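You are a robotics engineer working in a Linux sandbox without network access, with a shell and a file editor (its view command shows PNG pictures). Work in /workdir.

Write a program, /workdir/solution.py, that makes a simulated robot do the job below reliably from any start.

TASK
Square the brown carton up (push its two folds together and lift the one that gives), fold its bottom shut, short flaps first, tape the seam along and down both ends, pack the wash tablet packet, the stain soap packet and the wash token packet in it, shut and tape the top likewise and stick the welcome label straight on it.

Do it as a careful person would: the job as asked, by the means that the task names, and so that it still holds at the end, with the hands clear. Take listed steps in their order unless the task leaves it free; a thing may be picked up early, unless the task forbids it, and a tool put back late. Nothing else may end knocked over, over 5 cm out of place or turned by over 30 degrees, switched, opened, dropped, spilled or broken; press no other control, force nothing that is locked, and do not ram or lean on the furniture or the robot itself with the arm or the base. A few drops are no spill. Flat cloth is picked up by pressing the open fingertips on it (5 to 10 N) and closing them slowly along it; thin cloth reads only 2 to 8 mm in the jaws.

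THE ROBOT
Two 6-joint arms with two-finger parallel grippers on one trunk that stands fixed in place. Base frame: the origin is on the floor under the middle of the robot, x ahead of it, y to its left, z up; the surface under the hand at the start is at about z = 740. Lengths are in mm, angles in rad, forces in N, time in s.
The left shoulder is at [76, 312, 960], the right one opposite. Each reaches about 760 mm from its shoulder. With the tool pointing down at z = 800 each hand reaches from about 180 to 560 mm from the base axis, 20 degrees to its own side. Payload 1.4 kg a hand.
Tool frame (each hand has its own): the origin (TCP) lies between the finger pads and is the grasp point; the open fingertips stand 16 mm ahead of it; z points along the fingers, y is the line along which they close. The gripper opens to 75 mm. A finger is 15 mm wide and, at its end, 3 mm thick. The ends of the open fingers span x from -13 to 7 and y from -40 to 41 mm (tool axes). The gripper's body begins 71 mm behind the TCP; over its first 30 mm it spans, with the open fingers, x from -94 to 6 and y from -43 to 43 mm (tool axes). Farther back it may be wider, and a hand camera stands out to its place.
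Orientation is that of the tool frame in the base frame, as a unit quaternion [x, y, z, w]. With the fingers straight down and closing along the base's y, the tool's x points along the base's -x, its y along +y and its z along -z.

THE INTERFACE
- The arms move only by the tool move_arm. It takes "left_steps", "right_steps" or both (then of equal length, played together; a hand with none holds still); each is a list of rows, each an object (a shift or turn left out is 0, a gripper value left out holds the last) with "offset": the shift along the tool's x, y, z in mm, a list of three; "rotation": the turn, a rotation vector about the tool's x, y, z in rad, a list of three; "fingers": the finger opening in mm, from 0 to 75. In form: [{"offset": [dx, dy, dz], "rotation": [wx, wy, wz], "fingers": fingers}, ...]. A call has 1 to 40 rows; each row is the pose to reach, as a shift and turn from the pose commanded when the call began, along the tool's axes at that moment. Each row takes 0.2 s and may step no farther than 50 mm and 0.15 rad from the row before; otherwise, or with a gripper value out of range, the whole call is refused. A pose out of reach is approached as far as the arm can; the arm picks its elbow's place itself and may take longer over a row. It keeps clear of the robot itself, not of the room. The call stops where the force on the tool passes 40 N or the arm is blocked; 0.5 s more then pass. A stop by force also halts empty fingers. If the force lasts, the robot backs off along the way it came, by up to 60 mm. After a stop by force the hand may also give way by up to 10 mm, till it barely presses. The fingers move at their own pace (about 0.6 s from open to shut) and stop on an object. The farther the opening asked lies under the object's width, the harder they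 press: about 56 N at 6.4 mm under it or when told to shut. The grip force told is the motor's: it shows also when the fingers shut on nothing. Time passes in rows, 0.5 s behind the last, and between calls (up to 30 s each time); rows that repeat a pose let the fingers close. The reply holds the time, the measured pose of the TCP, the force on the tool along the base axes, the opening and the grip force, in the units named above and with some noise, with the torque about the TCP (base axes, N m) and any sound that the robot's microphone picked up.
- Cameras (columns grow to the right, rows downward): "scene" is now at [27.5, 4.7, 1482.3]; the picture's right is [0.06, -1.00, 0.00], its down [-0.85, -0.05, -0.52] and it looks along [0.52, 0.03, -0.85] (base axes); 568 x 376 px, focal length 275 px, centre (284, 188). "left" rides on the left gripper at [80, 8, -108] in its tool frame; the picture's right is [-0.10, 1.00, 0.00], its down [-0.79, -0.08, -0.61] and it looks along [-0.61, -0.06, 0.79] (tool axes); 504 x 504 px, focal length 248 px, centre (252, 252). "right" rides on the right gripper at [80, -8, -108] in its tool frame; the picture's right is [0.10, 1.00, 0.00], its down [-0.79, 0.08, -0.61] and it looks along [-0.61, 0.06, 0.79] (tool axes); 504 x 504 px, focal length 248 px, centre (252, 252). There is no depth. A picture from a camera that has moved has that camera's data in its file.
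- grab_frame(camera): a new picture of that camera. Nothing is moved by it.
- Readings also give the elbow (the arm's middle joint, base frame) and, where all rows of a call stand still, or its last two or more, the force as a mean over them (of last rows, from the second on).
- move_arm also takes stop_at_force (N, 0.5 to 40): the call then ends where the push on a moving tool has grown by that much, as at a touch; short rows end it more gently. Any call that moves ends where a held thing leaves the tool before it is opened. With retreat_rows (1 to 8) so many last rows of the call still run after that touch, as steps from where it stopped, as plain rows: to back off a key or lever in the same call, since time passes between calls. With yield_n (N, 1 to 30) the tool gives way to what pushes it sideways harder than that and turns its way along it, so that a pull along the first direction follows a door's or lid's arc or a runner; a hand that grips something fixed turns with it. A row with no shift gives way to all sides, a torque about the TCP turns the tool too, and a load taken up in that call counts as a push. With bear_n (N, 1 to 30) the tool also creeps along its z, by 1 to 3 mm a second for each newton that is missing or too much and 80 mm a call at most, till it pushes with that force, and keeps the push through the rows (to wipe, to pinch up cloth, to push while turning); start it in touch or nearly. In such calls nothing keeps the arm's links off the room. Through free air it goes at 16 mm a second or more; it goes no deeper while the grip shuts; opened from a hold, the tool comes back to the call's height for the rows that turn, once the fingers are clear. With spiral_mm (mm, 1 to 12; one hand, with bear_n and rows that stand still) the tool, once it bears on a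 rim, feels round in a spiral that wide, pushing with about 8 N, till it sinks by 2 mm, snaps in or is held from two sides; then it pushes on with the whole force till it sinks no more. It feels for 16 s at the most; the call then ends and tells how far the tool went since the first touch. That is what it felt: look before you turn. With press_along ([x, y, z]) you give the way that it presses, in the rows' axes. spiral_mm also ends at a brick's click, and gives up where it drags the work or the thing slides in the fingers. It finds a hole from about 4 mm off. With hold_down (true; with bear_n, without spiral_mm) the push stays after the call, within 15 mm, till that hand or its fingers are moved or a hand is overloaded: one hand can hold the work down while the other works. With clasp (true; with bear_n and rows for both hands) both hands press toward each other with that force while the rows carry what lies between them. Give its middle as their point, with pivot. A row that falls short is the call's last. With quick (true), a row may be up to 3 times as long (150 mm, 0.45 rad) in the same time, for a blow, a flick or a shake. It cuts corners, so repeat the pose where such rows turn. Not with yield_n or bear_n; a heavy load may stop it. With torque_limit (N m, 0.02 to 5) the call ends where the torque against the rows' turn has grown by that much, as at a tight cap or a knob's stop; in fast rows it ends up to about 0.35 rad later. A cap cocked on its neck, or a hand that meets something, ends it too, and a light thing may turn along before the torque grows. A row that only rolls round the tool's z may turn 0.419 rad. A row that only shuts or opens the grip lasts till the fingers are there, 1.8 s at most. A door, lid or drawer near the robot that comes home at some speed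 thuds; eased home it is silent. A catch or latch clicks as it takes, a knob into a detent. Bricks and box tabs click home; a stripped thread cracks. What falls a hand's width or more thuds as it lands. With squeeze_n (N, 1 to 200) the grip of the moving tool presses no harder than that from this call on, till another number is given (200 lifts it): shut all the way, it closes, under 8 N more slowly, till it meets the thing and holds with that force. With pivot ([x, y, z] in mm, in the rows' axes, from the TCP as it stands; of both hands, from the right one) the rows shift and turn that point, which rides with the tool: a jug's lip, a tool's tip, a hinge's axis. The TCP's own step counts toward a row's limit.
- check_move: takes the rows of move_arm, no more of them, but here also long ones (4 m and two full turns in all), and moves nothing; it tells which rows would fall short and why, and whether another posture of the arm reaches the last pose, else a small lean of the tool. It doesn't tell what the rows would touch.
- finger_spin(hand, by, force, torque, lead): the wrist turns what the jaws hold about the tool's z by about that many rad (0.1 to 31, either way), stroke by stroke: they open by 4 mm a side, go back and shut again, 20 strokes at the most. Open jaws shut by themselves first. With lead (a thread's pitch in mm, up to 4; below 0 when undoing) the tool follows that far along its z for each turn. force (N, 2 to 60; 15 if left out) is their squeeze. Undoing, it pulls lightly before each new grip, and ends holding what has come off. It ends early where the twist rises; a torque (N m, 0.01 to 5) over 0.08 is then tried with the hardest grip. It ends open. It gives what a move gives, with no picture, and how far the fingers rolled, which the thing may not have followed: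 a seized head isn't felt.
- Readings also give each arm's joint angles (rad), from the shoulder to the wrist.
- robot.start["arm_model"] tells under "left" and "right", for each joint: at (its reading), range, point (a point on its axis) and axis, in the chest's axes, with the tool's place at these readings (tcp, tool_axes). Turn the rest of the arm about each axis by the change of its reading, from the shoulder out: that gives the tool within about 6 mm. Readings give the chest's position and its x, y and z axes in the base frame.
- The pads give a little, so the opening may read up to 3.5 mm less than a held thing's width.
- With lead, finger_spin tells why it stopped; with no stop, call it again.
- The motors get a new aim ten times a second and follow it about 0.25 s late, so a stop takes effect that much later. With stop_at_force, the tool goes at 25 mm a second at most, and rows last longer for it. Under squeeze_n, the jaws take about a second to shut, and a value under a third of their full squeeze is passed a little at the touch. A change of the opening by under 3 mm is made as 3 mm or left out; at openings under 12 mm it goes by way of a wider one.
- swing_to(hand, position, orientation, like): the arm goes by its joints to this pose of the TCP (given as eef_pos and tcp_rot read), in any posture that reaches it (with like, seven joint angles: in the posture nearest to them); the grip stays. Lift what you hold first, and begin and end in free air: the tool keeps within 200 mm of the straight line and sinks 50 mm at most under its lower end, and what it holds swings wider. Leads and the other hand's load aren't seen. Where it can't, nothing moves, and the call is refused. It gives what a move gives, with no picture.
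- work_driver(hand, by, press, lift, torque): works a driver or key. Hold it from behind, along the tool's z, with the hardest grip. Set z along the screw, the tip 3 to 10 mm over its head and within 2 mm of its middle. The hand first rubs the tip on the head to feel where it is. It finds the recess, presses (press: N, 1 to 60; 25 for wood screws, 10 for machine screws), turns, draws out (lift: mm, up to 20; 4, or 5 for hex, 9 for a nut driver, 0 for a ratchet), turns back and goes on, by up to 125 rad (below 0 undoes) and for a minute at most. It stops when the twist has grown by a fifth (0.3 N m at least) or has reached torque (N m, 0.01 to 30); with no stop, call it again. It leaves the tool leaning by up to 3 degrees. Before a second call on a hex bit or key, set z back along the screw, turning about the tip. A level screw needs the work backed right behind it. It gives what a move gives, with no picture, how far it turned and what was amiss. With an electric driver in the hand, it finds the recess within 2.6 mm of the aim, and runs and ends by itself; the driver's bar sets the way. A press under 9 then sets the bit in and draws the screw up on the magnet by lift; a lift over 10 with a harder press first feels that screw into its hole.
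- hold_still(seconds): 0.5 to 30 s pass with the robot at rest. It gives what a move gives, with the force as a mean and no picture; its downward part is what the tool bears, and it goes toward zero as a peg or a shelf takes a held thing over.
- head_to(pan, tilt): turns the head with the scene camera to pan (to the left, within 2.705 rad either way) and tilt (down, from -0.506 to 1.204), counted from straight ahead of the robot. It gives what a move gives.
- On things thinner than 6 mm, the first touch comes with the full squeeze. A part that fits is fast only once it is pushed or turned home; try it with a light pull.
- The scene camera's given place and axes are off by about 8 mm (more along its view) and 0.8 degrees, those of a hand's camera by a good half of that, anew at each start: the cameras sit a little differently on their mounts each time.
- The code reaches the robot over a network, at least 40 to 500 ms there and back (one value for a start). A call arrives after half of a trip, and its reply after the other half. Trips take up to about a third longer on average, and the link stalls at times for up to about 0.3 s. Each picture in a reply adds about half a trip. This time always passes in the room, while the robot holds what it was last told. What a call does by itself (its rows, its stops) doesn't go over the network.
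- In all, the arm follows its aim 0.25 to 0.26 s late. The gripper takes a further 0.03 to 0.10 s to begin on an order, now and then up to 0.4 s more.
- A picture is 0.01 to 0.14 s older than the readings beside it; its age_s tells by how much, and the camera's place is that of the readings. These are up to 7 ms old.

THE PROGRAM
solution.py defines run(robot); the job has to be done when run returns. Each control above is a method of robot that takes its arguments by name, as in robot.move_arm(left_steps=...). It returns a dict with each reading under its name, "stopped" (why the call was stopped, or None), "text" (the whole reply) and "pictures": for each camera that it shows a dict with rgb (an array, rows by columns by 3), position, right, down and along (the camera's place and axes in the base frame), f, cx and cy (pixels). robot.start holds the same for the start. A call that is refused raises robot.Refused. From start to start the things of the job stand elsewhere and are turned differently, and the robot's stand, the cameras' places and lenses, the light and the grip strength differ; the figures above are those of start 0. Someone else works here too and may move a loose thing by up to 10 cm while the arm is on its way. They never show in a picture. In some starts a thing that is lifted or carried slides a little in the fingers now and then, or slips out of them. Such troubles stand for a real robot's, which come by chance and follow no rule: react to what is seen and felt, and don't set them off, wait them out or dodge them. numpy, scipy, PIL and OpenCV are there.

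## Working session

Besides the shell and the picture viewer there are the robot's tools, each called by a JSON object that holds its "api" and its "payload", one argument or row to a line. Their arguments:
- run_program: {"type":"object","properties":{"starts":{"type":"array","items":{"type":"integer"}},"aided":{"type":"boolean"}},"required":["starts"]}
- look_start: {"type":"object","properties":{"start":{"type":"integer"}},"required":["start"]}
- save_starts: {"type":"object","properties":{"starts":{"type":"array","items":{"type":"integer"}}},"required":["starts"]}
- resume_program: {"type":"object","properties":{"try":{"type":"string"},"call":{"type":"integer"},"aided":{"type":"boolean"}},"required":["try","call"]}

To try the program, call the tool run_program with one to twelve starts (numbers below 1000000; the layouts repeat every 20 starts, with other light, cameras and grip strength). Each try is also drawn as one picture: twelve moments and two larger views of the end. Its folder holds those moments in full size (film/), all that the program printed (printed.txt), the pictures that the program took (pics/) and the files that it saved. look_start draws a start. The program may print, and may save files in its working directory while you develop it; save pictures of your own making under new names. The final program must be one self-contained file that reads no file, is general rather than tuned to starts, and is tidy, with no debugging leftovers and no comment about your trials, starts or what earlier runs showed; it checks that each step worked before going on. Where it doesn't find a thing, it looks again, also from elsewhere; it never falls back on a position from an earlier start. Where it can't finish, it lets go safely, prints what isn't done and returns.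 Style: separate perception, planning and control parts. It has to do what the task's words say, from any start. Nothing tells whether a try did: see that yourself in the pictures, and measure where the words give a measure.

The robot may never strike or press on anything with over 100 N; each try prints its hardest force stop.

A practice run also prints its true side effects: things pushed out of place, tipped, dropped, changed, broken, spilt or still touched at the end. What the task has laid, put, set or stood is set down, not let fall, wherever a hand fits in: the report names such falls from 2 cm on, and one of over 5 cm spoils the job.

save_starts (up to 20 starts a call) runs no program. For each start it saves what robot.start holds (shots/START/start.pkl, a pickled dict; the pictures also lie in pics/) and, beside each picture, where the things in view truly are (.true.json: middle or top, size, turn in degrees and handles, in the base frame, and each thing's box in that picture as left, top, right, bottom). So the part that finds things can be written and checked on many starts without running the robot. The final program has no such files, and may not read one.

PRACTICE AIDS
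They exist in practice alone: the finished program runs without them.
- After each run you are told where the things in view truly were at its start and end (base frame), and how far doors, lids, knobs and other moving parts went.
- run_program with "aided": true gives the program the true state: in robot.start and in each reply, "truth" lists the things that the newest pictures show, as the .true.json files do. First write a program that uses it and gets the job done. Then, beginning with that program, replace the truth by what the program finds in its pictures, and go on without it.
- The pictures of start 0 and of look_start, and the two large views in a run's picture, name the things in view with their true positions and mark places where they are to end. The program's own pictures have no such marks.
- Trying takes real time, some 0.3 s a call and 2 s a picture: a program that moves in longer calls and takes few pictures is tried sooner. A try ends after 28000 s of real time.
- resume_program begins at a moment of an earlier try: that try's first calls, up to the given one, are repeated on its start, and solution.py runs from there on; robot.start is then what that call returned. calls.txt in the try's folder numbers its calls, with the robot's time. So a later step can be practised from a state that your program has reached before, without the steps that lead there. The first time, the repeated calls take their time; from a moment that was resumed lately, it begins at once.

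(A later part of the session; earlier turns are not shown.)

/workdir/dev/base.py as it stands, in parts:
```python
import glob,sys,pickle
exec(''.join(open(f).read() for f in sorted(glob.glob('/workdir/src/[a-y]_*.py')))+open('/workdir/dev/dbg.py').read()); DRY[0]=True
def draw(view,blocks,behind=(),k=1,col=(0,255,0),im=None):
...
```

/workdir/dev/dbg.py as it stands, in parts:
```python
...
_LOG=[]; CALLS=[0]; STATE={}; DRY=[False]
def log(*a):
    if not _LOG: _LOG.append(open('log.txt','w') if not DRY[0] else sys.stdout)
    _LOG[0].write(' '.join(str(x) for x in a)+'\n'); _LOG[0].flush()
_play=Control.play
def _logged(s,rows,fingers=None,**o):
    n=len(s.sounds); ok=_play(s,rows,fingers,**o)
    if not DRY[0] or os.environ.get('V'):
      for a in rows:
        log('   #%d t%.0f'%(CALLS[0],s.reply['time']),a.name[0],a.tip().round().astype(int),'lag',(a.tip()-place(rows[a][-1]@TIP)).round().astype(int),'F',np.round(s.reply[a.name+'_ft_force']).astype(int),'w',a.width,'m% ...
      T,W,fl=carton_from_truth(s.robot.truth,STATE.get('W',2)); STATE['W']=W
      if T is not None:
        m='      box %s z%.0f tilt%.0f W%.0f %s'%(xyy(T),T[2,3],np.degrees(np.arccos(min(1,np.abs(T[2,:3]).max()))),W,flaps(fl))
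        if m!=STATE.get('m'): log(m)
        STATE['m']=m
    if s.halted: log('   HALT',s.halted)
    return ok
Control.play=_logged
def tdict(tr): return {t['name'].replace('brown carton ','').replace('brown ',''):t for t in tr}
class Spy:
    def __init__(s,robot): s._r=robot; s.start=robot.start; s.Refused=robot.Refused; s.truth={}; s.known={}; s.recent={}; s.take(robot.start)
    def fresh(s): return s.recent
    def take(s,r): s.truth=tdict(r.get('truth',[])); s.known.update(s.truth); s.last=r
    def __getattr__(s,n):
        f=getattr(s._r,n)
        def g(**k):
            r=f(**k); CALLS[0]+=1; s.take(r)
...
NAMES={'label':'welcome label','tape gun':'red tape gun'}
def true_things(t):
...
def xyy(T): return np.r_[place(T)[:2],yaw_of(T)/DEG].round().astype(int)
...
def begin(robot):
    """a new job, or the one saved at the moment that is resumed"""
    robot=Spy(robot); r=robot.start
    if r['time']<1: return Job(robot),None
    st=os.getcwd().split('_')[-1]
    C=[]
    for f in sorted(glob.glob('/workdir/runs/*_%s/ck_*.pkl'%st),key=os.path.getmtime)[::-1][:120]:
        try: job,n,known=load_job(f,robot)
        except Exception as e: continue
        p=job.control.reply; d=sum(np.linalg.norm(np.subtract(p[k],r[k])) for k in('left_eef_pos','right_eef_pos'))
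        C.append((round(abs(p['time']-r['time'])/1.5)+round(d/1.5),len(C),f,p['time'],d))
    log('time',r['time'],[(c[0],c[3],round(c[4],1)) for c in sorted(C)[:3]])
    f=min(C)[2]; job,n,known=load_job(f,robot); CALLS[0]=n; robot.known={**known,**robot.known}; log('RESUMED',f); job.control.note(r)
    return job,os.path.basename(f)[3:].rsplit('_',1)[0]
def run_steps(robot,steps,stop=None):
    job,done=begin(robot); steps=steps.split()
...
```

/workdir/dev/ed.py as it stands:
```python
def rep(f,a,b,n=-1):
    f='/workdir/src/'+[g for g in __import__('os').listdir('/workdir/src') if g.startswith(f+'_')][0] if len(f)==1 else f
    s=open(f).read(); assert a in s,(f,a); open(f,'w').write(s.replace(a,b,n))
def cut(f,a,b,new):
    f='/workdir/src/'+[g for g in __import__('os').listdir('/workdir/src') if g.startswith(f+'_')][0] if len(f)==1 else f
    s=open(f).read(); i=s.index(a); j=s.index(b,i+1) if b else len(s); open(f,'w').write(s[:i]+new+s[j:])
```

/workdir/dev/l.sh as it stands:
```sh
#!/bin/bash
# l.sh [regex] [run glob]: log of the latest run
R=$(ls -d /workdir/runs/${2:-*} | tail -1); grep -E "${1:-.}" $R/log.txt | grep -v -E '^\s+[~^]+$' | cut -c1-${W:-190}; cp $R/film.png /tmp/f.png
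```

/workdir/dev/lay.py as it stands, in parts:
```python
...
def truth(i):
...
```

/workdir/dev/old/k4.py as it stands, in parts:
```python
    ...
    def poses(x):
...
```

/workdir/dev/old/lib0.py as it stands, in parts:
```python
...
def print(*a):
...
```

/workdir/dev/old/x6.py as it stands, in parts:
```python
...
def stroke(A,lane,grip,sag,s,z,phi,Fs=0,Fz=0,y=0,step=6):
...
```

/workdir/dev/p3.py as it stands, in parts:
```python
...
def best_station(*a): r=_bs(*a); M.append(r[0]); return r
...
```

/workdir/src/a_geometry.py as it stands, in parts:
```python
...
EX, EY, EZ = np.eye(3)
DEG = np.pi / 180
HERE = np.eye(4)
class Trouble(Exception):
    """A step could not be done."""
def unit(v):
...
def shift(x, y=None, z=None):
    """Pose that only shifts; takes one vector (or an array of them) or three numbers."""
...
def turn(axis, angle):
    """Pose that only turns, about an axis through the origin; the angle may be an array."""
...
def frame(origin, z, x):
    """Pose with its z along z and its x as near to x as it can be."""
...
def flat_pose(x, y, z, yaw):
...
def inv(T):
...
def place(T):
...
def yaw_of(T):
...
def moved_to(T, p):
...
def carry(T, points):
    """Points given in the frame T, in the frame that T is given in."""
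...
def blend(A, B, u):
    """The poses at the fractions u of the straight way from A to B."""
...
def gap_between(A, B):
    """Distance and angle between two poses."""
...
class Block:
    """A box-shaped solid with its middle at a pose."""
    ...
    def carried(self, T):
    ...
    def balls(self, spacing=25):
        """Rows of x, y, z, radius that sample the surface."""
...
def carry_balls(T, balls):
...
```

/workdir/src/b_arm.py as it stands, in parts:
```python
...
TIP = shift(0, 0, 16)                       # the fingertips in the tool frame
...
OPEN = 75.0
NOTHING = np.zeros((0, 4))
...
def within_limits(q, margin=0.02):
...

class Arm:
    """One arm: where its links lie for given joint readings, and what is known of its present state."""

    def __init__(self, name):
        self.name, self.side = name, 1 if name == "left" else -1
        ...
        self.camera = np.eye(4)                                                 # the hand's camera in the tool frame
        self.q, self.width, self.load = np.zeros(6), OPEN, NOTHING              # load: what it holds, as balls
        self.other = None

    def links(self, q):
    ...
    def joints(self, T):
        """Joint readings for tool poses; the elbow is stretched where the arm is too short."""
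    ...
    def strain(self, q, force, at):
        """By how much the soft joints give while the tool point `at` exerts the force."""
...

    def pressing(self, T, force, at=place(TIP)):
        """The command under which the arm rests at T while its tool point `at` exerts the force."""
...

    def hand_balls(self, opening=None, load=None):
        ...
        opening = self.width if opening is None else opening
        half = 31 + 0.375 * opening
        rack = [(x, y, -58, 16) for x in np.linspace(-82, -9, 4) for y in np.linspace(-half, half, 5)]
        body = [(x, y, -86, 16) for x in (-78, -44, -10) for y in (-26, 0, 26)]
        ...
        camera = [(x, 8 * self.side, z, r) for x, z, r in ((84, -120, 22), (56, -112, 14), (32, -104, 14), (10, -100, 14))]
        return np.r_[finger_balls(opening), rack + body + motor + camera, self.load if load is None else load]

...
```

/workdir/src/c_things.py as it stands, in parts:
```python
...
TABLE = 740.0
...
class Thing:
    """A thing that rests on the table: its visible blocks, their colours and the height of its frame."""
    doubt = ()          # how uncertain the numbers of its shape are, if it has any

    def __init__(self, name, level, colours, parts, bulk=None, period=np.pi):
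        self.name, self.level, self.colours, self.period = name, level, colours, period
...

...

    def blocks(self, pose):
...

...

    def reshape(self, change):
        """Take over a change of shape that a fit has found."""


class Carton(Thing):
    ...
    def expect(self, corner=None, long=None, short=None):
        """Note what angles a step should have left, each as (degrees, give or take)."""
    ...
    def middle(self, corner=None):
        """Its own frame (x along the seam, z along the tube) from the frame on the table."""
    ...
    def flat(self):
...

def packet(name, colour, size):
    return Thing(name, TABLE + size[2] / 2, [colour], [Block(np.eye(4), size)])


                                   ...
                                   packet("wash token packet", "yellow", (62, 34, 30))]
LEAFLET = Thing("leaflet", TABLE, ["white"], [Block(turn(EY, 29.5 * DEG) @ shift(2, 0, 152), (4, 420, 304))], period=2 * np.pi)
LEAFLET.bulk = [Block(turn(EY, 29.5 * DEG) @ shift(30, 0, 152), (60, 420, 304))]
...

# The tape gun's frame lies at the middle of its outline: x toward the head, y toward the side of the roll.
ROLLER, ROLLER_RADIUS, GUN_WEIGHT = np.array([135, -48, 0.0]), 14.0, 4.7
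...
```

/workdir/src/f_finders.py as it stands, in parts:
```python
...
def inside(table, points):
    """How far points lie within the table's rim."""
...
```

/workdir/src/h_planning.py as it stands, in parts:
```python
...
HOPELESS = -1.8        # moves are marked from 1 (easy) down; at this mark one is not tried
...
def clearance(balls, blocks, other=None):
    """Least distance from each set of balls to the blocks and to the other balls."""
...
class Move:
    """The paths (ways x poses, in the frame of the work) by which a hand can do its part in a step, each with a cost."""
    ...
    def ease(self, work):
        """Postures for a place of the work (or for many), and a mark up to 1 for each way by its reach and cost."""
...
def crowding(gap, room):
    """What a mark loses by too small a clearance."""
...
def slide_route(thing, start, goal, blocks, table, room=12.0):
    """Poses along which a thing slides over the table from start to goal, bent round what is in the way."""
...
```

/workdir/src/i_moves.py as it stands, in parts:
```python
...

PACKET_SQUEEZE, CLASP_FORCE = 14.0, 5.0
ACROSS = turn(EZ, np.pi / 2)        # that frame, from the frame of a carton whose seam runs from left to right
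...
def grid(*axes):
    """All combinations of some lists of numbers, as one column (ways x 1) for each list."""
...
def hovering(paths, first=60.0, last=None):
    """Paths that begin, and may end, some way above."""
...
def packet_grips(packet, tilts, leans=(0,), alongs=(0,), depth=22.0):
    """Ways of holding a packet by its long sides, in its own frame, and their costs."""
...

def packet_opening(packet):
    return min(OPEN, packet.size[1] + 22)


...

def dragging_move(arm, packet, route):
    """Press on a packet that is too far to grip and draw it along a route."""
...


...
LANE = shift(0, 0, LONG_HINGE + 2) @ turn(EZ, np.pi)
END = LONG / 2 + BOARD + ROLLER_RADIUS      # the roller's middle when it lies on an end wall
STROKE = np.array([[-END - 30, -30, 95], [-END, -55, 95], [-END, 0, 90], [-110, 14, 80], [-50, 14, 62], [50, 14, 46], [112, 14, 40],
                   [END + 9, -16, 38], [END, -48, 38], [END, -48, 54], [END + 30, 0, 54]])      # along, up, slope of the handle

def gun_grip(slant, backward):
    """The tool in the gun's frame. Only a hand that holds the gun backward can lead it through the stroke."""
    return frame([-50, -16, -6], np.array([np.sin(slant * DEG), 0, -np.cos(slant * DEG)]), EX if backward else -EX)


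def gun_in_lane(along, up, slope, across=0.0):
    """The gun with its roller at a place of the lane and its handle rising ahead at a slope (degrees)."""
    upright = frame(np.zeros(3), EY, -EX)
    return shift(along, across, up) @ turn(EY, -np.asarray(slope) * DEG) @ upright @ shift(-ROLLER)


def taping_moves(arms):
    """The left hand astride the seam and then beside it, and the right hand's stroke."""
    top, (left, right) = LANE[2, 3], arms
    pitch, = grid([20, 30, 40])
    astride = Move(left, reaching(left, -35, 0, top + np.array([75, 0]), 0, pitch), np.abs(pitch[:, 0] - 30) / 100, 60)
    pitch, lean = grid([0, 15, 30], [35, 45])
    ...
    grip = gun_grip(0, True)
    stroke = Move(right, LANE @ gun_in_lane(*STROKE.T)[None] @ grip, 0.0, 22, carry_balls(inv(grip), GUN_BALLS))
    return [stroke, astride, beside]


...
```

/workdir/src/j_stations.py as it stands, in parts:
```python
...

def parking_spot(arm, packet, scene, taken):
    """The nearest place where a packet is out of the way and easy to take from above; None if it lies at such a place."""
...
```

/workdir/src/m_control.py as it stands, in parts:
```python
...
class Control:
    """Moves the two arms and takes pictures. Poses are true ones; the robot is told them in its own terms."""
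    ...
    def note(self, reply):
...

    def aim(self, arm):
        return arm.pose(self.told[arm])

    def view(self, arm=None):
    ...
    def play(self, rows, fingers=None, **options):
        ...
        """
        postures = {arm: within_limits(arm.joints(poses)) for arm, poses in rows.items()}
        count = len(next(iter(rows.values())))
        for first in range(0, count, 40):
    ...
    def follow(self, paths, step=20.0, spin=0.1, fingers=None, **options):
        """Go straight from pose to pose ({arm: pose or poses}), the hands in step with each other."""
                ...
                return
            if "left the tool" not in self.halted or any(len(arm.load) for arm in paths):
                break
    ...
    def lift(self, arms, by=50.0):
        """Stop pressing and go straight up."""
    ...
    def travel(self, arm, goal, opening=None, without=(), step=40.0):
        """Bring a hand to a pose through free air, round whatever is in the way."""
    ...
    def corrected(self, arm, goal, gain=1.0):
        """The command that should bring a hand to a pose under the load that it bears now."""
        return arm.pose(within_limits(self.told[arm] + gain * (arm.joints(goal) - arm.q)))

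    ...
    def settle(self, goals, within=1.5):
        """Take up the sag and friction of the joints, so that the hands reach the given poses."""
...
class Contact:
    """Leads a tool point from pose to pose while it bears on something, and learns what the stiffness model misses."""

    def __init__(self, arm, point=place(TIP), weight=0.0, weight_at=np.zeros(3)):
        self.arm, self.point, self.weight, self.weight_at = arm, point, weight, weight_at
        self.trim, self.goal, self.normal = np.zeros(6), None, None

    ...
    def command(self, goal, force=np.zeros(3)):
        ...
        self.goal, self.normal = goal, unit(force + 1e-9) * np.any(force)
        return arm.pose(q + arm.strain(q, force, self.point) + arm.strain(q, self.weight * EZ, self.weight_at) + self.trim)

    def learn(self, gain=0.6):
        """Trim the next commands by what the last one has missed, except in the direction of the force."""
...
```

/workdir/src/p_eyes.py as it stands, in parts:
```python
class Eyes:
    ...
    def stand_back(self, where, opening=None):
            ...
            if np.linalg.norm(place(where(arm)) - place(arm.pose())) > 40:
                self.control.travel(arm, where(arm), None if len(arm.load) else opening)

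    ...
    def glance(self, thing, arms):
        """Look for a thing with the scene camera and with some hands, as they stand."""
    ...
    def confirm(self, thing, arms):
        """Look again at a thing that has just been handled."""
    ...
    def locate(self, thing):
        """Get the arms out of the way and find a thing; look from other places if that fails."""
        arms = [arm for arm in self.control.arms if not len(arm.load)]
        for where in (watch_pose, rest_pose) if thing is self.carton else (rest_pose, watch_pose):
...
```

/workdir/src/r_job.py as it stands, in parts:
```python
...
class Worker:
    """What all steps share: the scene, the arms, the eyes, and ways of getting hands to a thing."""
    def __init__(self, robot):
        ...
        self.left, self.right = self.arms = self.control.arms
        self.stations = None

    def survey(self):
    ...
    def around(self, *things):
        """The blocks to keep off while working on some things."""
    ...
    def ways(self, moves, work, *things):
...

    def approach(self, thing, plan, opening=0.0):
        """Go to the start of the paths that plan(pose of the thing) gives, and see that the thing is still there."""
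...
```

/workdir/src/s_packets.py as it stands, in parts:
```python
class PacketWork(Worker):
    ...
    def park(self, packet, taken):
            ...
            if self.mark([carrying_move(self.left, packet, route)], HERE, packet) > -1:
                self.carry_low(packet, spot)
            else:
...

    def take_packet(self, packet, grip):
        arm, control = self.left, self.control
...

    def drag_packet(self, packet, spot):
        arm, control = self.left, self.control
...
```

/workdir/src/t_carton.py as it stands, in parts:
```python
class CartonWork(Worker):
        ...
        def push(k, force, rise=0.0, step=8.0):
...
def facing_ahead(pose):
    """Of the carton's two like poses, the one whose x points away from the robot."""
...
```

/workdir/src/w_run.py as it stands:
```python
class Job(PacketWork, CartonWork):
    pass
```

```bash
cd /workdir/dev; W=170 ./l.sh | tail -n +8
```

```text
   #151 t292 l [273 163 971] lag [1 0 2] F [-1  1  0] w 59.7 m0.25
   #151 t292 r [ 244 -156  969] lag [ 0  0 -1] F [1 0 1] w 59.7 m0.14
   #152 t297 l [266  95 893] lag [0 0 8] F [0 0 4] w 59.7 m0.55
   #152 t297 r [248 -87 893] lag [-1  2  8] F [1 0 5] w 59.4 m0.45
      box [304   0 -97] z866 tilt0 W91 LB=110 RB=108
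   #153 t299 l [267  97 886] lag [ 0 -6  7] F [ 3 -2  5] w 41.4 m0.58
   #153 t299 r [250 -89 887] lag [1 7 8] F [-1  1  2] w 41.4 m0.48
      box [305   0 -97] z866 tilt0 W91 LB=123 RB=120
   #154 t301 l [267 103 882] lag [ 0 -7  7] F [ 0 -2  5] w 29.1 m0.60
   #154 t301 r [250 -96 882] lag [2 8 7] F [-1  2  5] w 29.4 m0.50
      box [305   0 -97] z866 tilt0 W91 LB=137 RB=135
   #155 t303 l [267 108 881] lag [ 0 -2  6] F [ 0  0 -1] w 18.0 m0.60
   #155 t303 r [ 248 -100  882] lag [0 3 7] F [-1  0  0] w 18.6 m0.49
      box [304   0 -97] z866 tilt0 W91 LB=153 RB=151
   HALT stopped in row 1 (left hand): the held thing left the tool; the commanded pose is now the measured one
   #156 t304 l [266 111 881] lag [-1  3  0] F [1 2 0] w 9.6 m0.59
   #156 t304 r [ 247 -104  881] lag [-1 -4  0] F [ 0 -1  1] w 10.8 m0.48
      box [304   0 -97] z867 tilt0 W91 LB=168 RB=165
   HALT stopped in row 1 (left hand): the held thing left the tool; the commanded pose is now the measured one
   #157 t305 l [266 109 882] lag [ 0 -2  1] F [0 0 2] w 31.8 m0.59
   #157 t305 r [ 247 -102  882] lag [0 2 0] F [0 1 2] w 31.8 m0.48
      box [304   0 -97] z866 tilt0 W91 LB=145 RB=143
   #158 t306 l [266  99 887] lag [-1  1  2] F [0 1 0] w 54.9 m0.57
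   #158 t306 r [248 -91 887] lag [-1  1  2] F [ 0 -2  0] w 55.2 m0.46
      box [304   0 -97] z866 tilt0 W91 LB=120 RB=118
   #159 t309 l [265  98 953] lag [-1  0 -2] F [-2  0 -1] w 54.9 m0.30
   #159 t309 r [248 -90 952] lag [-2  1 -3] F [ 0  0 -1] w 55.2 m0.19
      box [304   0 -96] z866 tilt0 W91 LB=89 RB=87
   #160 t310 l [ 265   99 1010] lag [-1  1  0] F [-3  2 -2] w 54.9 m0.08
   #160 t310 r [ 261  -80 1009] lag [12 11 -2] F [2 1 1] w 55.2 m0.02
   #161 t313 l [ 367  293 1060] lag [ 1  1 -1] F [ 0 -1 -1] w 54.9 m0.45
      box [304   0 -97] z866 tilt0 W91 LB=89 RB=87
   #162 t315 r [ 344 -296 1055] lag [ 2  1 -1] F [-1  3 -1] w 55.2 m0.36
      box [304   0 -96] z866 tilt0 W91 LB=89 RB=87
SEE #165 carton 1.92 [305   1 -95] [90  3 87 -2 88] err [0.5 1.3 1.9] z866 W91 LB=89 RB=87
CK fold_short_flaps 166
   cpu 2
STEP lengthwise
   #167 t323 l [ 229    1 1022] lag [ 1  1 -1] F [-2  2 -3] w 49.8 m0.50
      box [304   0 -97] z866 tilt0 W91 LB=89 RB=87
SEE #169 carton 1.86 [302   2 -97] [89  1 86  1 88] err [-2.   2.  -0.1] z866 W91 LB=89 RB=87
   #170 t326 l [226   1 969] lag [ 1 -2  1] F [ 2 -1  2] w 49.8 m0.68
   #171 t327 l [225   4 966] lag [ 1 -1 -1] F [ 1 -1  2] w 49.8 m0.70
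   #172 t327 l [224   4 966] lag [-1  0 -3] F [ 2 -3  0] w 49.8 m0.69
   #173 t328 l [225   3 970] lag [-1  1 -2] F [-1  0  0] w 49.8 m0.69
   #174 t329 l [225   3 970] lag [-1  0 -1] F [ 0 -1  0] w 2.4 m0.69
      box [303  -1 -97] z866 tilt0 W90 LB=89 RB=87
   #175 t334 l [359 -47 971] lag [-1 -2  0] F [-2  3  0] w 2.4 m0.45
      box [391  21 -25] z867 tilt1 W87 LB=89 RB=87
   #176 t334 l [360 -47 971] lag [-2 -3  2] F [ 1 -3  1] w 2.4 m0.45
      box [391  22 -25] z867 tilt0 W87 LB=89 RB=87
   #177 t335 l [361 -46 970] lag [-1 -4  4] F [ 2 -1  2] w 2.4 m0.45
      box [392  23 -25] z867 tilt0 W87 LB=89 RB=87
   #178 t336 l [360 -45 970] lag [-2 -3  6] F [ 2 -3  4] w 2.4 m0.45
      box [391  24 -25] z867 tilt0 W87 LB=89 RB=87
   #179 t337 l [361 -43 967] lag [-1 -1  2] F [ 0 -1  1] w 49.8 m0.46
      box [392  23 -25] z866 tilt0 W87 LB=89 RB=87
   #180 t338 l [ 359  -44 1023] lag [-1  1  0] F [-2  4 -4] w 49.8 m0.32
   #181 t342 l [ 368  293 1061] lag [2 1 0] F [2 2 3] w 49.8 m0.46
SEE #184 carton 1.80 [390  24 -24] [90 -1 87  1 90] err [-1.5  0.9  0.9] z866 W87 LB=89 RB=87
CK lengthwise 185
   cpu 3
STEP fold_long_flap,job.left
   #186 t349 l [445 150 972] lag [0 1 0] F [-2  1  0] w 0.0 m0.49
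      box [392  24 -25] z866 tilt0 W87 LB=89 RB=87
   #187 t351 r [345 -73 908] lag [-1  1  3] F [ 1 -2  1] w 0.0 m0.63
      box [391  23 -25] z866 tilt0 W87 LB=89 RB=87
SEE #190 carton 1.80 [389  25 -24] [93 -1 88  1 90] err [-2.1  1.2  0.9] z866 W87 LB=89 RB=87
   #191 t354 l [436 132 970] lag [-1  1  1] F [1 0 0] w 0.0 m0.51
   #191 t354 r [353 -50 905] lag [-3  0  0] F [-2 -2  0] w 0.0 m0.68
   #192 t355 l [431 119 969] lag [-1  0  1] F [-2  2 -1] w 0.0 m0.51
   #192 t355 r [358 -48 905] lag [-2  0  0] F [-3 -2  0] w 0.0 m0.70
   #193 t356 l [428 112 970] lag [1 4 2] F [-2  3 -1] w 0.0 m0.52
   #193 t356 r [358 -48 905] lag [-1 -1  0] F [ 0 -1  0] w 0.0 m0.70
      box [391  23 -25] z867 tilt0 W87 LB=89 RB=87
   #194 t357 l [425 106 971] lag [ 2 10  4] F [-3  6 -1] w 0.0 m0.50
   #194 t357 r [358 -48 904] lag [ 0 -1 -1] F [ 0 -2  2] w 0.0 m0.70
      box [391  23 -25] z867 tilt0 W88 BB=5 LB=89 RB=87
   #195 t358 l [424  99 971] lag [ 6 14  6] F [0 4 1] w 0.0 m0.51
   #195 t358 r [355 -50 900] lag [-1 -3 -6] F [ 1 -2 -1] w 0.0 m0.69
      box [391  20 -25] z867 tilt1 W88 BB=8 LB=89 RB=87
   #196 t359 l [420  91 972] lag [ 9 18  8] F [4 2 4] w 0.0 m0.51
   #196 t359 r [354 -51 900] lag [ -5  -7 -11] F [-1 -3 -1] w 0.0 m0.69
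      box [390  19 -25] z868 tilt1 W88 BB=12 LB=89 RB=88
   #197 t360 l [417  85 970] lag [12 21 11] F [-2  5  2] w 0.0 m0.51
   #197 t360 r [353 -52 900] lag [ -8 -10 -16] F [-2 -2 -1] w 0.0 m0.69
      box [390  18 -25] z868 tilt2 W88 BB=16 LB=89 RB=88
   #198 t361 l [412  75 967] lag [13 22 11] F [4 3 3] w 0.0 m0.51
   #198 t361 r [353 -51 900] lag [-11 -13 -21] F [-4 -4 -3] w 0.0 m0.69
      box [390  19 -25] z869 tilt2 W88 BB=24 LB=89 RB=88
   #199 t362 l [412  66 963] lag [18 22 11] F [1 5 2] w 0.0 m0.52
   #199 t362 r [355 -49 902] lag [-13 -15 -25] F [ 0 -4 -1] w 0.0 m0.69
      box [391  20 -25] z867 tilt0 W88 BB=31 FT=2 LB=89 RB=88
   #200 t363 l [409  61 957] lag [23 24 11] F [3 4 3] w 0.0 m0.54
   #200 t363 r [355 -49 902] lag [-14 -16 -28] F [-2 -6  1] w 0.0 m0.69
      box [391  20 -25] z867 tilt0 W88 BB=39 FT=2 LB=89 RB=88
   #201 t364 l [405  53 949] lag [27 23  9] F [4 3 4] w 0.0 m0.56
   #201 t364 r [356 -49 903] lag [-15 -16 -31] F [-4 -6 -2] w 0.0 m0.69
      box [391  20 -25] z866 tilt0 W88 BB=51 FT=2 LB=89 RB=89
   #202 t365 l [402  48 941] lag [29 22 11] F [0 5 2] w 0.0 m0.58
   #202 t365 r [356 -49 903] lag [-17 -17 -33] F [-2 -5 -2] w 0.0 m0.69
      box [390  20 -25] z867 tilt0 W88 BB=61 FT=2 LB=89 RB=89
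   #203 t366 l [400  43 931] lag [30 18 14] F [0 5 2] w 0.0 m0.60
   #203 t366 r [356 -48 905] lag [-17 -17 -34] F [-1 -6 -1] w 0.0 m0.70
      box [391  21 -25] z867 tilt0 W88 BB=72 LB=89 RB=89
   #204 t367 l [399  42 923] lag [30 14 18] F [1 4 6] w 0.0 m0.61
   #204 t367 r [357 -48 905] lag [-17 -17 -34] F [-3 -5 -2] w 0.0 m0.70
      box [391  21 -25] z866 tilt0 W88 BB=82 BT=2 LB=89 RB=90
   #205 t368 l [398  42 919] lag [29 10 19] F [-1  5  4] w 0.0 m0.62
   #205 t368 r [357 -48 905] lag [-17 -17 -33] F [-2 -5 -2] w 0.0 m0.70
      box [391  21 -25] z867 tilt0 W88 BB=88 BT=2 LB=90 RB=90
   #206 t370 l [401  44 928] lag [ 2 -2  6] F [-2  1  3] w 0.0 m0.61
   #206 t370 r [347 -73 904] lag [ 1  0 -1] F [-1  0 -1] w 0.0 m0.63
      box [391  20 -25] z867 tilt0 W87 BB=77 FT=2 LB=89 RB=89
   #207 t373 l [ 418   89 1001] lag [-1 -1 -1] F [-2  0 -1] w 0.0 m0.40
      box [389  17 -25] z866 tilt0 W87 BB=45 FT=2 LB=89 RB=89
SEE #210 carton 1.83 [388  19 -24] [92 46 89  0 91] err [-0.6  1.9  0.5] z866 W87 BB=45 FT=2 LB=89 RB=89
CK fold_long_flap,job.left 211
   cpu 2
STEP fold_long_flap,job.right
   #212 t380 r [ 332 -106  973] lag [0 0 1] F [-2 -2 -2] w 0.0 m0.47
   #213 t384 l [431 117 905] lag [-1  0  0] F [-2  0  0] w 0.0 m0.28
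SEE #216 carton 1.84 [386  18 -24] [92 45 90  0 90] err [-2.2  1.1  0.5] z866 W87 BB=45 FT=2 LB=89 RB=89
   #217 t386 r [337 -90 968] lag [-2 -1 -1] F [ 0 -1  0] w 0.0 m0.46
   #217 t386 l [420  95 902] lag [ 0  2 -3] F [ 1  0 -1] w 0.0 m0.39
   #218 t388 r [346 -75 969] lag [ 0  0 -1] F [ 0 -1  0] w 0.0 m0.45
   #218 t388 l [420  91 905] lag [ 0  2 -3] F [ 2  0 -1] w 0.0 m0.40
   #219 t389 r [349 -66 971] lag [-2 -2  1] F [2 1 2] w 0.0 m0.42
   #219 t389 l [418  90 905] lag [ 0  2 -4] F [ 0  0 -1] w 0.0 m0.39
      box [389  18 -25] z866 tilt0 W87 BB=45 LB=89 RB=89
   #220 t390 r [352 -59 971] lag [-4 -8  3] F [-4 -5  0] w 0.0 m0.40
   #220 t390 l [419  91 905] lag [ 0  2 -3] F [1 1 0] w 0.0 m0.39
      box [389  18 -25] z866 tilt0 W87 BB=45 FB=6 LB=89 RB=89
   #221 t391 r [355 -53 971] lag [ -7 -14   4] F [1 1 5] w 0.0 m0.38
   #221 t391 l [422  91 905] lag [ 3  2 -4] F [2 1 1] w 0.0 m0.41
      box [390  20 -25] z867 tilt0 W88 BB=45 BT=2 FB=9 LB=89 RB=88
   #222 t392 r [356 -49 969] lag [-10 -20   5] F [ 0 -3  2] w 0.0 m0.39
   #222 t392 l [420  92 904] lag [ 3  4 -5] F [-3  2 -1] w 0.0 m0.41
      box [391  20 -24] z867 tilt0 W88 BB=45 BT=3 FB=12 LB=89 RB=88
   #223 t393 r [362 -40 969] lag [ -9 -22   5] F [-4 -5  3] w 0.0 m0.42
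   #223 t393 l [421  93 906] lag [ 6  7 -4] F [ 0  3 -1] w 0.0 m0.40
      box [392  22 -25] z867 tilt1 W88 BB=45 BT=3 FB=17 LB=89 RB=88
   #224 t394 r [365 -32 964] lag [ -9 -25   3] F [-3 -6  1] w 0.0 m0.45
   #224 t394 l [422  94 906] lag [ 8 10 -4] F [-2  4  0] w 0.0 m0.39
      box [393  22 -25] z869 tilt2 W88 BB=45 BT=2 FB=23 LB=89 RB=88
   #225 t395 r [364 -33 955] lag [-14 -37  -3] F [ 0 -2  5] w 0.0 m0.48
   #225 t395 l [422  94 903] lag [11 13 -6] F [4 5 1] w 0.0 m0.41
      box [393  22 -25] z869 tilt1 W88 BB=45 BT=2 FB=25 LB=89 RB=88
   #226 t396 r [365 -29 958] lag [-17 -45  -7] F [-4 -7  3] w 0.0 m0.48
   #226 t396 l [422  94 903] lag [14 16 -8] F [3 6 1] w 0.0 m0.41
      box [393  23 -25] z869 tilt2 W88 BB=45 BT=2 FB=27 LB=89 RB=88
   #227 t397 r [371 -17 953] lag [-16 -46 -13] F [-3 -7  3] w 0.0 m0.51
   #227 t397 l [422  93 904] lag [17 19 -9] F [5 6 1] w 0.0 m0.40
      box [393  22 -25] z870 tilt3 W88 BB=45 FB=42 LB=89 RB=88
   #228 t398 r [379  -1 951] lag [-11 -37 -10] F [ 0 -2  5] w 0.0 m0.54
   #228 t398 l [421  93 904] lag [ 19  21 -11] F [3 7 0] w 0.0 m0.40
      box [393  22 -25] z870 tilt3 W88 BB=45 FB=57 LB=89 RB=88
   #229 t399 r [386  10 945] lag [ -1 -22  -1] F [-4 -6  2] w 0.0 m0.58
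   #229 t399 l [416  88 906] lag [15 18 -9] F [4 4 0] w 0.0 m0.39
      box [390  17 -25] z866 tilt0 W88 BB=45 FB=67 FT=2 LB=89 RB=88
   #230 t400 r [386  11 937] lag [ 8 -7 12] F [ 1 -1  5] w 0.0 m0.60
   #230 t400 l [414  88 904] lag [ 11  16 -11] F [4 4 0] w 0.0 m0.40
      box [390  16 -25] z867 tilt0 W88 BB=45 FB=74 FT=2 LB=89 RB=88
   #231 t402 r [383   8 932] lag [15  5 22] F [ 0 -1  5] w 0.0 m0.61
   #231 t402 l [413  84 908] lag [ 5 10 -7] F [-3  3  0] w 0.0 m0.38
      box [387  12 -24] z866 tilt0 W88 BB=45 FB=78 FT=4 LB=89 RB=88
   #232 t403 r [384   6 925] lag [23 15 27] F [0 0 4] w 0.0 m0.62
   #232 t403 l [414  84 908] lag [ 0  3 -4] F [1 0 0] w 0.0 m0.39
      box [386  11 -24] z867 tilt0 W88 BB=45 FB=84 FT=4 LB=90 RB=89
   #233 t404 r [375  -2 917] lag [21 18 26] F [0 0 4] w 0.0 m0.62
   #233 t404 l [418  86 908] lag [-2 -1 -1] F [-2  0  0] w 0.0 m0.40
      box [377   2 -24] z866 tilt0 W88 BB=45 FB=90 FT=4 LB=90 RB=90
   #234 t406 r [378   0 925] lag [1 4 4] F [ 1 -1  2] w 0.0 m0.62
   #234 t406 l [430 115 907] lag [ 0 -2  2] F [-3  0 -1] w 0.0 m0.29
      box [380   4 -24] z867 tilt0 W88 BB=45 BT=2 FB=84 LB=90 RB=89
   #235 t409 r [357 -45 999] lag [ 0  2 -4] F [2 1 1] w 0.0 m0.57
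      box [379   4 -24] z866 tilt0 W88 BB=45 FB=47 LB=89 RB=88
SEE #238 carton 1.79 [378   4 -24] [91 45 89 53 89] err [-1.2  0.   0.3] z866 W88 BB=45 FB=47 LB=89 RB=88
CK fold_long_flap,job.right 239
   cpu 3
```

```bash
cd /workdir/dev; python3 - <<'E'
from ed import *
# arms know what they hold
rep('b','''class Arm:
    """One arm: where its links lie for given joint readings, and what is known of its present state."""
''','''class Arm:
    """One arm: where its links lie for given joint readings, and what is known of its present state."""
    holding, grip = None, HERE      # the thing in its fingers, and the tool's pose in that thing's frame
''')
rep('b','''        self.q, self.width, self.load = np.zeros(6), OPEN, NOTHING              # load: what it holds, as balls
        self.other = None
''','''        self.q, self.width, self.other = np.zeros(6), OPEN, None
''')
rep('b','''    def pressing(self''','''    def sag(self, q):
        """By how much the joints give under the weight of what the hand holds."""
        return self.strain(q, self.holding.weight * EZ, place(inv(self.grip))) if self.holding else 0.0

    def pressing(self''')
rep('b','''        half = 31 + 0.375 * opening
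''','''        if load is None:
            load = carry_balls(inv(self.grip), self.holding.hull()) if self.holding else NOTHING
        half = 31 + 0.375 * opening
''')
rep('b','self.load if load is None else load]','load]')
rep('c','''    doubt = ()          # how uncertain the numbers of its shape are, if it has any
''','''    doubt = ()          # how uncertain the numbers of its shape are, if it has any
    weight = 0.0
''')
rep('c','''    def reshape(self, change):
        """Take over''','''    def hull(self):
        """Balls that stand for it while it is carried."""
        return self.balls()

    def reshape(self, change):
        """Take over''')
cut('c','def packet(name','LEAFLET = ','''class Packet(Thing):
    weight, squeeze = 1.0, 14.0

    def __init__(self, name, colour, size):
        super().__init__(name, TABLE + size[2] / 2, [colour], [Block(np.eye(4), size)])
        self.width, self.opening = size[1], min(OPEN, size[1] + 22)


TABLETS, SOAP, TOKENS = PACKETS = [Packet("wash tablet packet", "blue", (88, 54, 36)), Packet("stain soap packet", "green", (84, 50, 30)),
                                   Packet("wash token packet", "yellow", (62, 34, 30))]
''')
cut('c',"# The tape gun's frame",None,'''
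class Gun(Thing):
    """The tape gun. Its frame lies at the middle of its outline: x toward the head, y toward the side of the roll."""
    weight, squeeze, width, opening = 4.7, 200.0, 22.0, 60.0

    def __init__(self):
        handle, roll = Block(shift(-92, -16, 0), (120, self.width, 30)), shift(35, 10, 0)
        rim = [Block(roll @ turn(EZ, k * np.pi / 6) @ shift(42, 0, 0), (20, 27, 48)) for k in range(12)]
        super().__init__("tape gun", TABLE + 29, ["tape", "red"], [handle, Block(roll, (68, 68, 44))] + rim,
                         [handle, Block(roll, (100, 100, 56)), Block(shift(110, -32, 0), (78, 60, 58))], 2 * np.pi)

    def hull(self):
        return np.array([(x, -18, 0, 17) for x in (-140, -110, -80)]
                        + [(35 + 28 * np.cos(a), 10 + 28 * np.sin(a), 0, 30) for a in np.arange(8) * np.pi / 4]
                        + [(x, y, z, 14) for x, y in ((135, -48), (112, -24), (85, -40), (85, -5)) for z in (-15, 15)])


GUN, ROLLER, ROLLER_RADIUS = Gun(), np.array([135, -48, 0.0]), 14.0


''')
rep('i','PACKET_SQUEEZE, CLASP_FORCE = 14.0, 5.0','CLASP_FORCE = 5.0')
rep('i','GUN_BALLS','GUN.hull()')
cut('i','def packet_opening','def dragging_move','''def gun_grip(slant, backward):
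    """The tool in the gun's frame. Only a hand that holds the gun backward can lead it through the stroke."""
    return frame([-50, -16, -6], np.array([np.sin(slant * DEG), 0, -np.cos(slant * DEG)]), EX if backward else -EX)


def carrying_move(arm, thing, route):
    """Take a packet or the gun and carry it just above the table along a route."""
    if thing is GUN:
        slants = np.array([15, 0, 30, 45, -15])
        grips, cost = np.array([gun_grip(slant, False) for slant in slants]), np.abs(slants - 10) / 150
    else:
        grips, cost = packet_grips(thing, [0, -15, 15, -30, 30, -45, 45], [0, -10, 10])
    return Move(arm, hovering(route @ grips[:, None], 60, 60), cost, thing.opening, room=10)


''')
i=open('/workdir/src/i_moves.py').read(); a=i.rindex('def gun_grip'); b=i.index('def gun_in_lane'); open('/workdir/src/i_moves.py','w').write(i[:a]+'''def wielding_move(arm):
    """Take the gun in the grip for taping."""
    return Move(arm, hovering(gun_grip(0, True)[None, None], 70), 0.0, GUN.opening, room=10)


'''+i[b:])
rep('j','packet_opening(packet)','packet.opening')
rep('j','''def parking_spot''','''def regrip_spot(arm, scene, taken):
    """Where to lay the gun, turned round, so that the hand can take it in the grip for taping."""
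    now = scene.poses[GUN]
    x, y, yaw = (column[:, 0] for column in grid(np.arange(220, 520, 25), np.arange(-600, -200, 25), np.arange(-165, 166, 15)))
    spots = flat_pose(x, y, GUN.level, yaw_of(now) + yaw * DEG)
    spots = spots[(inside(scene.table, carry(spots, GUN.hull()[:, :3])).min(1) > 15) & (wielding_move(arm).ease(spots)[1][:, 0] > 0)]
    others, taken = scene.blocks([GUN, "table"] + [thing for thing in scene.poses if isinstance(thing, Carton)]), taken[taken[:, 2] - taken[:, 3] < TABLE + 70]
    gaps = np.array([min(clearance(carry_balls(spot, GUN.hull()), others, taken),
                         10 + clearance(carry_balls(blend(now, spot, [0.25, 0.5, 0.75]), GUN.hull()), others).min()) for spot in spots])
    distance, angle = gap_between(now, spots)
    mark, best = best_station(spots, -crowding(gaps, 35) + distance / 700 + angle / 8, [wielding_move(arm), carrying_move(arm, GUN, HERE[None])], others)
    if mark <= HOPELESS:
        raise Trouble("there is no place to turn the tape gun round")
    return spots[best]


def parking_spot''')
rep('m','''    def aim(self, arm):
        return arm.pose(self.told[arm])
''','''    def meant(self, arm):
        """The posture that the last command should give in free air."""
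        return self.told[arm] - arm.sag(self.told[arm])

    def aim(self, arm):
        return arm.pose(self.meant(arm))
''')
rep('m','''        postures = {arm: within_limits(arm.joints(poses)) for arm, poses in rows.items()}
''','''        postures = {arm: arm.joints(poses) for arm, poses in rows.items()}
        postures = {arm: within_limits(q + arm.sag(q)) for arm, q in postures.items()}
''')
rep('m','any(len(arm.load) for arm in paths)','any(arm.holding for arm in paths)')
rep('m','within_limits(self.told[arm] + gain *','within_limits(self.meant(arm) + gain *')
rep('m','''    def __init__(self, arm, point=place(TIP), weight=0.0, weight_at=np.zeros(3)):
        self.arm, self.point, self.weight, self.weight_at = arm, point, weight, weight_at
''','''    def __init__(self, arm, point=place(TIP)):
        self.arm, self.point = arm, point
''')
rep('m',' + arm.strain(q, self.weight * EZ, self.weight_at)','')
rep('p','None if len(arm.load) else opening','None if arm.holding else opening')
rep('p','if not len(arm.load)]','if not arm.holding]')
rep('r','''    def approach(self, thing''','''    def take(self, arm, thing, pose):
        """Close a hand on a packet or the gun at a tool pose."""
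        control = self.control
        control.follow({arm: pose}, 10)
        control.settle({arm: pose})
        control.grip([arm], 0, squeeze_n=thing.squeeze)
        if not -7 < arm.width - thing.width < 5:
            raise Trouble("the %s was missed" % thing.name)
        grip = inv(self.scene.poses.pop(thing)) @ arm.pose()
        arm.holding, arm.grip = thing, moved_to(inv(self.seen) @ pose, place(grip))

    def set_down(self, arm, goal, opening):
        """Lower what a hand holds from just above a pose until it stands, and let go."""
        control, thing, pose = self.control, arm.holding, goal @ arm.grip
        control.settle({arm: shift(0, 0, 12) @ pose}, 3)
        control.follow({arm: shift(0, 0, -12) @ control.aim(arm)}, 5)
        arm.holding, self.scene.poses[thing] = None, goal
        control.follow({arm: arm.pressing(pose, -EZ)}, 5)
        control.grip([arm], opening)

    def carry_low(self, arm, thing, spot):
        """Take a packet or the gun to a spot, hardly lifting it."""
        def plan(pose):
            route = slide_route(thing, pose, spot, self.around(thing, *[self.carton] * self.carton.flat()), self.scene.table, 20)
            return self.ways([carrying_move(arm, thing, route)], HERE, thing)

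        path = self.approach(thing, plan, thing.opening)[arm]
        self.take(arm, thing, path[1])
        self.control.follow({arm: shift(0, 0, 14) @ np.r_[path[1:-2], [spot @ arm.grip]]}, 15)
        self.set_down(arm, spot, thing.opening)
        self.control.lift([arm], 60)

    def approach(self, thing''')
rep('r','''        grip = inv(self.scene.poses.pop(thing)) @ arm.pose()
        arm.holding, arm.grip = thing, moved_to(inv(self.seen) @ pose, place(grip))
''','''        meant, reached = inv(self.scene.poses.pop(thing)) @ np.array([pose, arm.pose()])
        arm.holding, arm.grip = thing, moved_to(meant, [reached[0, 3], meant[1, 3], reached[2, 3]])     # the jaws centre it
''')
cut('s','    def take_packet','    def drag_packet','')
rep('s','self.carry_low(packet, spot)','self.carry_low(self.left, packet, spot)')
open('/workdir/src/u_tape.py','w').write('''class TapeWork(Worker):
    """Handling the tape gun."""

    def fetch_gun(self):
        """Take the gun in the grip for taping; it has to be turned round on the table for that."""
        arm, scene = self.right, self.scene
        self.gun_home = scene.poses[GUN] if self.gun_home is None else self.gun_home
        if self.mark([wielding_move(arm)], scene.poses[GUN], GUN) < -0.5:
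            self.carry_low(arm, GUN, regrip_spot(arm, scene, self.stations.taken))
            self.eyes.confirm(GUN, [arm])
        path = self.approach(GUN, lambda pose: self.ways([wielding_move(arm)], pose, GUN), GUN.opening)[arm]
        self.gun_rest = scene.poses[GUN]
        self.take(arm, GUN, path[1])
        self.control.follow({arm: path[0]}, 10)

    def lay_gun_down(self):
        arm, above = self.right, shift(0, 0, np.array([70, 12])) @ self.gun_rest @ self.right.grip
        self.control.travel(arm, above[0], step=25)
        self.control.follow({arm: above[1]}, 10)
        self.set_down(arm, self.gun_rest, GUN.opening)
        self.control.lift([arm], 70)
        self.eyes.confirm(GUN, [arm])

    def return_gun(self):
        for _ in range(3):
            if np.less(gap_between(self.scene.poses[GUN], self.gun_home), (15, 0.15)).all():
                return
            self.carry_low(self.right, GUN, self.gun_home)
            self.eyes.confirm(GUN, [self.right])
        raise Trouble("the tape gun is not back in its place")

    def hold_flaps_down(self):
        """Press both long flaps flat with the left hand's fingers astride the seam."""
        carton, control, arm = self.carton, self.control, self.left
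        astride = taping_moves(self.arms)[1]
        path = self.approach(carton, lambda pose: self.ways([astride], facing_ahead(pose) @ carton.middle(), carton), 70)[arm]
        fingers = Contact(arm)
        control.follow({arm: shift(0, 0, 35) @ path[1]}, 10)
        control.follow({arm: fingers.command(shift(0, 0, 15) @ path[1], -8 * EZ)}, 6, fingers={arm: (70, 50)})
        for _ in range(3):
            fingers.learn()
            control.follow({arm: fingers.command(path[1], -12 * EZ)}, 6)
        carton.expect(long=(88, 3))
        self.eyes.glance(carton, [arm])

    def tape(self):
        """Lay one strip up the far end, along the seam and down the near end, and cut it."""
        carton, control, (left, right) = self.carton, self.control, self.arms
        work = facing_ahead(self.scene.poses[carton]) @ carton.middle()
        lane = work @ LANE
        roller = Contact(right, carry(inv(right.grip), ROLLER))

        def at():
            return carry(inv(lane), roller.at())

        def roll(along, up, slope, push=(0, 0), feel=10.0, gain=0.6):
            """Lead the roller to a place; where it pushes, it keeps to the surface that it has met."""
            goal, force = np.array([along, 0.0, up]), np.array([push[0], 0.0, push[1]])
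            normal = unit(force + 1e-9) * np.any(force)
            goal += normal * np.clip((at() - goal) @ normal, -feel, feel)
            control.follow({right: roller.command(lane @ gun_in_lane(goal[0], goal[2], slope) @ right.grip, lane[:3, :3] @ force)}, 6)
            roller.learn(gain)
            log('  roll',at(),(along,up,slope,push))

        control.travel(right, lane @ gun_in_lane(-END - 30, -30, 95) @ right.grip, step=25)
        for _ in range(2):
            roll(-END - 20, -45, 95)
        roll(-END, -45, 95, (3, 0), feel=0)
        for up in (-45, -30, -15, 0):
            roll(-END, up, 95 - (up + 45) / 9, (3, 0))
        roll(-END + 3, 18, 90)
        roll(-105, 14, 80, (0, -4), feel=0)
        for along in range(-85, -24, 20):
            roll(along, 14, np.interp(along, *STROKE[3:7, [0, 2]].T), (0, -5))
        control.lift([left], 40)
        beside = taping_moves(self.arms)[2].path(work, self.around(carton))
        control.follow({left: beside[0]}, 15, fingers={left: 0})
        for along in range(-5, 60, 20):
            roll(along, 14, np.interp(along, *STROKE[3:7, [0, 2]].T), (0, -5))
        control.follow({left: left.pressing(beside[1], -12 * EZ)}, 6)
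        for along in (75, 95, 112):
            roll(along, 14, np.interp(along, *STROKE[3:7, [0, 2]].T), (0, -4))
        roll(END + 3, 5, 39, gain=0.5)
        for _ in range(4):
            roll(END + 9, -16, 38, gain=0.7)
            if at()[2] < -11:
                break
        roll(END, -14, 38, (-4, 0), feel=0)
        for up in (-24, -36, -48):
            roll(END, up, 38, (-4, 0))
        heard = len(control.sounds)
        for slope in range(44, 75, 6):
            roll(END, -48, slope, (-4, 0))
            if any("snap" in sound for sound in control.sounds[heard:]):
                break
        roll(END + 33, -40, 55)
        roll(END + 38, 10, 55)
        control.lift([left], 50)


''')
rep('r','''        self.stations = None
''','''        self.stations = self.gun_home = self.gun_rest = None
''')
rep('w','Job(PacketWork, CartonWork)','Job(PacketWork, CartonWork, TapeWork)')
rep('/workdir/dev/dbg.py',"job.control.note(r)\n","job.control.note(r)\n    for k in('gun_home','gun_rest'): vars(job).setdefault(k,None)\n")
E
grep -n "GUN_\|packet_opening\|\.load\b\|PACKET_SQ" ../src/* p4.py p3.py dbg.py; cat p4.py base.py | cut -c1-220
```

```text
p3.py:5:    V,t=pickle.load(open(f'/workdir/dev/k/v{st}.pkl','rb')); J=Job(Spy(Fake(shot(st)))); S=J.scene; S.table=find_table(V['scene'][0]); S.unseen=S.sides(S.table[:,1].min(),S.table[:,1].max())
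dbg.py:81:def shot(st): return pickle.load(open(f'/workdir/shots/{st}/start.pkl','rb'))
dbg.py:114:    return Up(open(f,'rb')).load()
exec(open('/workdir/dev/p3.py').read().split("if __name__")[0])
def dry_job(st):
    J=job_of(st); C=J.control; s=shot(st); R=Spy(Fake(s)); C.robot=R
    for a in J.arms: R._r.P[a.name]=C.nominal[a].pose(C.told[a])
    J.eyes.update=lambda *a:True; C.view=lambda a=None:None
    J.take_packet=lambda p,g:C.follow({J.left:g}); Arm.pressing=lambda s,T,f,at=None:T
    return J
if __name__=='__main__':
  for st in map(int,sys.argv[2:]):
    J=dry_job(st); print('==',st); J.eyes.stand_back(rest_pose,OPEN)
    for name in sys.argv[1].split():
        f,*a=name.split(':')[0].split(','); t0=time.time(); job=J
        try: getattr(J,f)(*map(eval,a))
        except Trouble as e: print('  FAIL',name,e); break
        if time.time()-t0>8: print('  ',name,'%.0fs'%(time.time()-t0))
        if name=='clear_packets': print('  ',*[xyy(J.scene.poses[p]) for p in PACKETS])
    print('   calls',CALLS[0]); CALLS[0]=0
import glob,sys,pickle
exec(''.join(open(f).read() for f in sorted(glob.glob('/workdir/src/[a-y]_*.py')))+open('/workdir/dev/dbg.py').read()); DRY[0]=True
def draw(view,blocks,behind=(),k=1,col=(0,255,0),im=None):
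    if im is None: im=cv2.resize(view.raw[...,::-1],None,fx=k,fy=k,interpolation=cv2.INTER_CUBIC)
    o=Outline(view,view.pose,blocks,behind,2,spacing=4)
    for p,f in zip(o.pixels,o.free): cv2.circle(im,tuple(((p+.5)*k-.5).round().astype(int).tolist()),1 if k>1.5 else 0,col if f else (255,0,255),-1)
    return im
def mont(I,cols,f='/tmp/a.png'):
    h=max(i.shape[0] for i in I); w=max(i.shape[1] for i in I); I=[np.pad(i,((0,h-i.shape[0]),(0,w-i.shape[1]),(0,0))) for i in I]; I+=[I[0]*0]*(-len(I)%cols)
    cv2.imwrite(f,np.vstack([np.hstack(I[i:i+cols]) for i in range(0,len(I),cols)]))
def survey_data(st):
    d=pickle.load(open(sorted(glob.glob(f'/workdir/runs/*_start{st}/data.pkl'))[-1],'rb')); arms=[Arm('left'),Arm('right')]
    for a in arms: a.camera=d['mount'][a.name]
    d['truth']={**tdict(__import__('lay').truth(st).values()),**d['truth']}
    return d,arms
def views_of(d,arms,cam=np.eye(4)):
    V={'scene':[],'left':[],'right':[]}
    for s in d['shots']:
        for a in arms: a.q=s['q'][a.name]
        a=[a for a in arms if a.name==s['cam']]
        V[s['cam']].append(View(s['pic'],a[0].pose()@a[0].camera if a else told_pose(s['pic'])@cam,np.concatenate([a.hiding() for a in arms])))
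    return V
def true_blocks(t):
    T,W,_=carton_from_truth(t)
    return carton_blocks(T,W*DEG)+[Block(true_pose(v),v['size'],n) for n,v in t.items() if 'packet' in n]
```

```bash
cd /workdir/dev; python3 - <<'E'
from ed import *
rep('/workdir/dev/p4.py',"J.take_packet=lambda p,g:C.follow({J.left:g}); ","")
rep('/workdir/dev/p4.py',"def dry_job(st):","""_take=Worker.take
def _t(s,arm,thing,pose):
    w=thing.width; thing.width=0
    try: _take(s,arm,thing,pose)
    finally: thing.width=w; s.control.robot._r.w[arm.name]=w
Worker.take=_t; Arm.sag=lambda s,q:0; Contact.command=lambda s,g,f=None:g; Contact.learn=lambda s,g=0:0; Control.trace=lambda s,p,h=None:s.follow(p)
def dry_job(st):""")
rep('/workdir/dev/p4.py',"        if name=='clear_packets'","        if name=='fetch_gun': print('   gun',xyy(J.gun_home),xyy(J.gun_rest))\n        if name=='clear_packets'")
rep('/workdir/dev/dbg.py',"    if s.halted: log('   HALT',s.halted)","""    if s.halted: log('   HALT',s.halted)
    if not DRY[0]:
      for a in rows:
        if a.holding:
          P=true_things(s.robot.truth).get(a.holding); t=s.robot.truth.get(NAMES.get(a.holding.name,a.holding.name))
          if t: log('      held err',np.subtract(t['centre'],place(a.pose()@inv(a.grip))),'yaw',t['yaw'],'tilt',t.get('tilt'))
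      for k,v in s.robot.truth.items():
        if 'strip' in k or ('tape' in k and 'gun' not in k):
          m='      T %s %s'%(k,{a:b for a,b in v.items() if a not in('name','box')})
          if m!=STATE.get(k): log(m)
          STATE[k]=m""")
rep('/workdir/dev/dbg.py',"def log(*a):\n","def log(*a):\n    if DRY[0] and a[0]=='  roll': return\n")
E
python3 p4.py "plan fetch_gun" 0 1 2 3 4 5 6 7 8 9 12 2>&1 | grep -v calls | paste -s | sed 's/==/\n/g' | cut -c1-250
```

```text
 0	   plan 9s	Traceback (most recent call last):	  File "/workdir/dev/p4.py", line 19, in <module>	    try: getattr(J,f)(*map(eval,a))	         ~~~~~~~~~~~~^^^^^^^^^^^^^^	  File "<string>", line 1929, in fetch_gun	  File "<string>", line 1654, in car
```

```bash
cd /workdir/dev; python3 p4.py "plan fetch_gun" 1 2>&1 | tail -5; cat p3.py | cut -c1-250
```

```text
  File "<string>", line 1929, in fetch_gun
  File "<string>", line 1654, in carry_low
  File "<string>", line 1664, in approach
  File "<string>", line 1651, in plan
TypeError: can't multiply sequence by non-int of type 'numpy.bool'
exec(open('/workdir/dev/base.py').read())
def job_of(st):
    f=sorted(glob.glob(f'/workdir/runs/*_start{st}/ck_survey*.pkl'))
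    if f: return load_job(f[-1],None)[0]
    V,t=pickle.load(open(f'/workdir/dev/k/v{st}.pkl','rb')); J=Job(Spy(Fake(shot(st)))); S=J.scene; S.table=find_table(V['scene'][0]); S.unseen=S.sides(S.table[:,1].min(),S.table[:,1].max())
    S.poses=true_things(t); S.poses[J.carton]=moved_to(true_pose(t['carton']),carry(true_pose(t['carton']),[75,0,-2])); return J
_bs=best_station; M=[]
def best_station(*a): r=_bs(*a); M.append(r[0]); return r
if __name__=='__main__':
  for st in map(int,sys.argv[1:]):
    J=job_of(st); t0=time.time(); M.clear()
    try: P=Stations(J.scene,J.arms,J.carton); print(st,*['%s %.1f'%(xyy(T),m) for T,m in zip([P.lengthwise['on flaps'],P.crosswise['on flaps'],P.lengthwise['on bottom'],P.crosswise['on bottom'],P.flat,P.tipping,P.flipping],M)],'%.0fs'%(time.time()-t0
    except Trouble as e: print(st,e,np.round(M,1))
```

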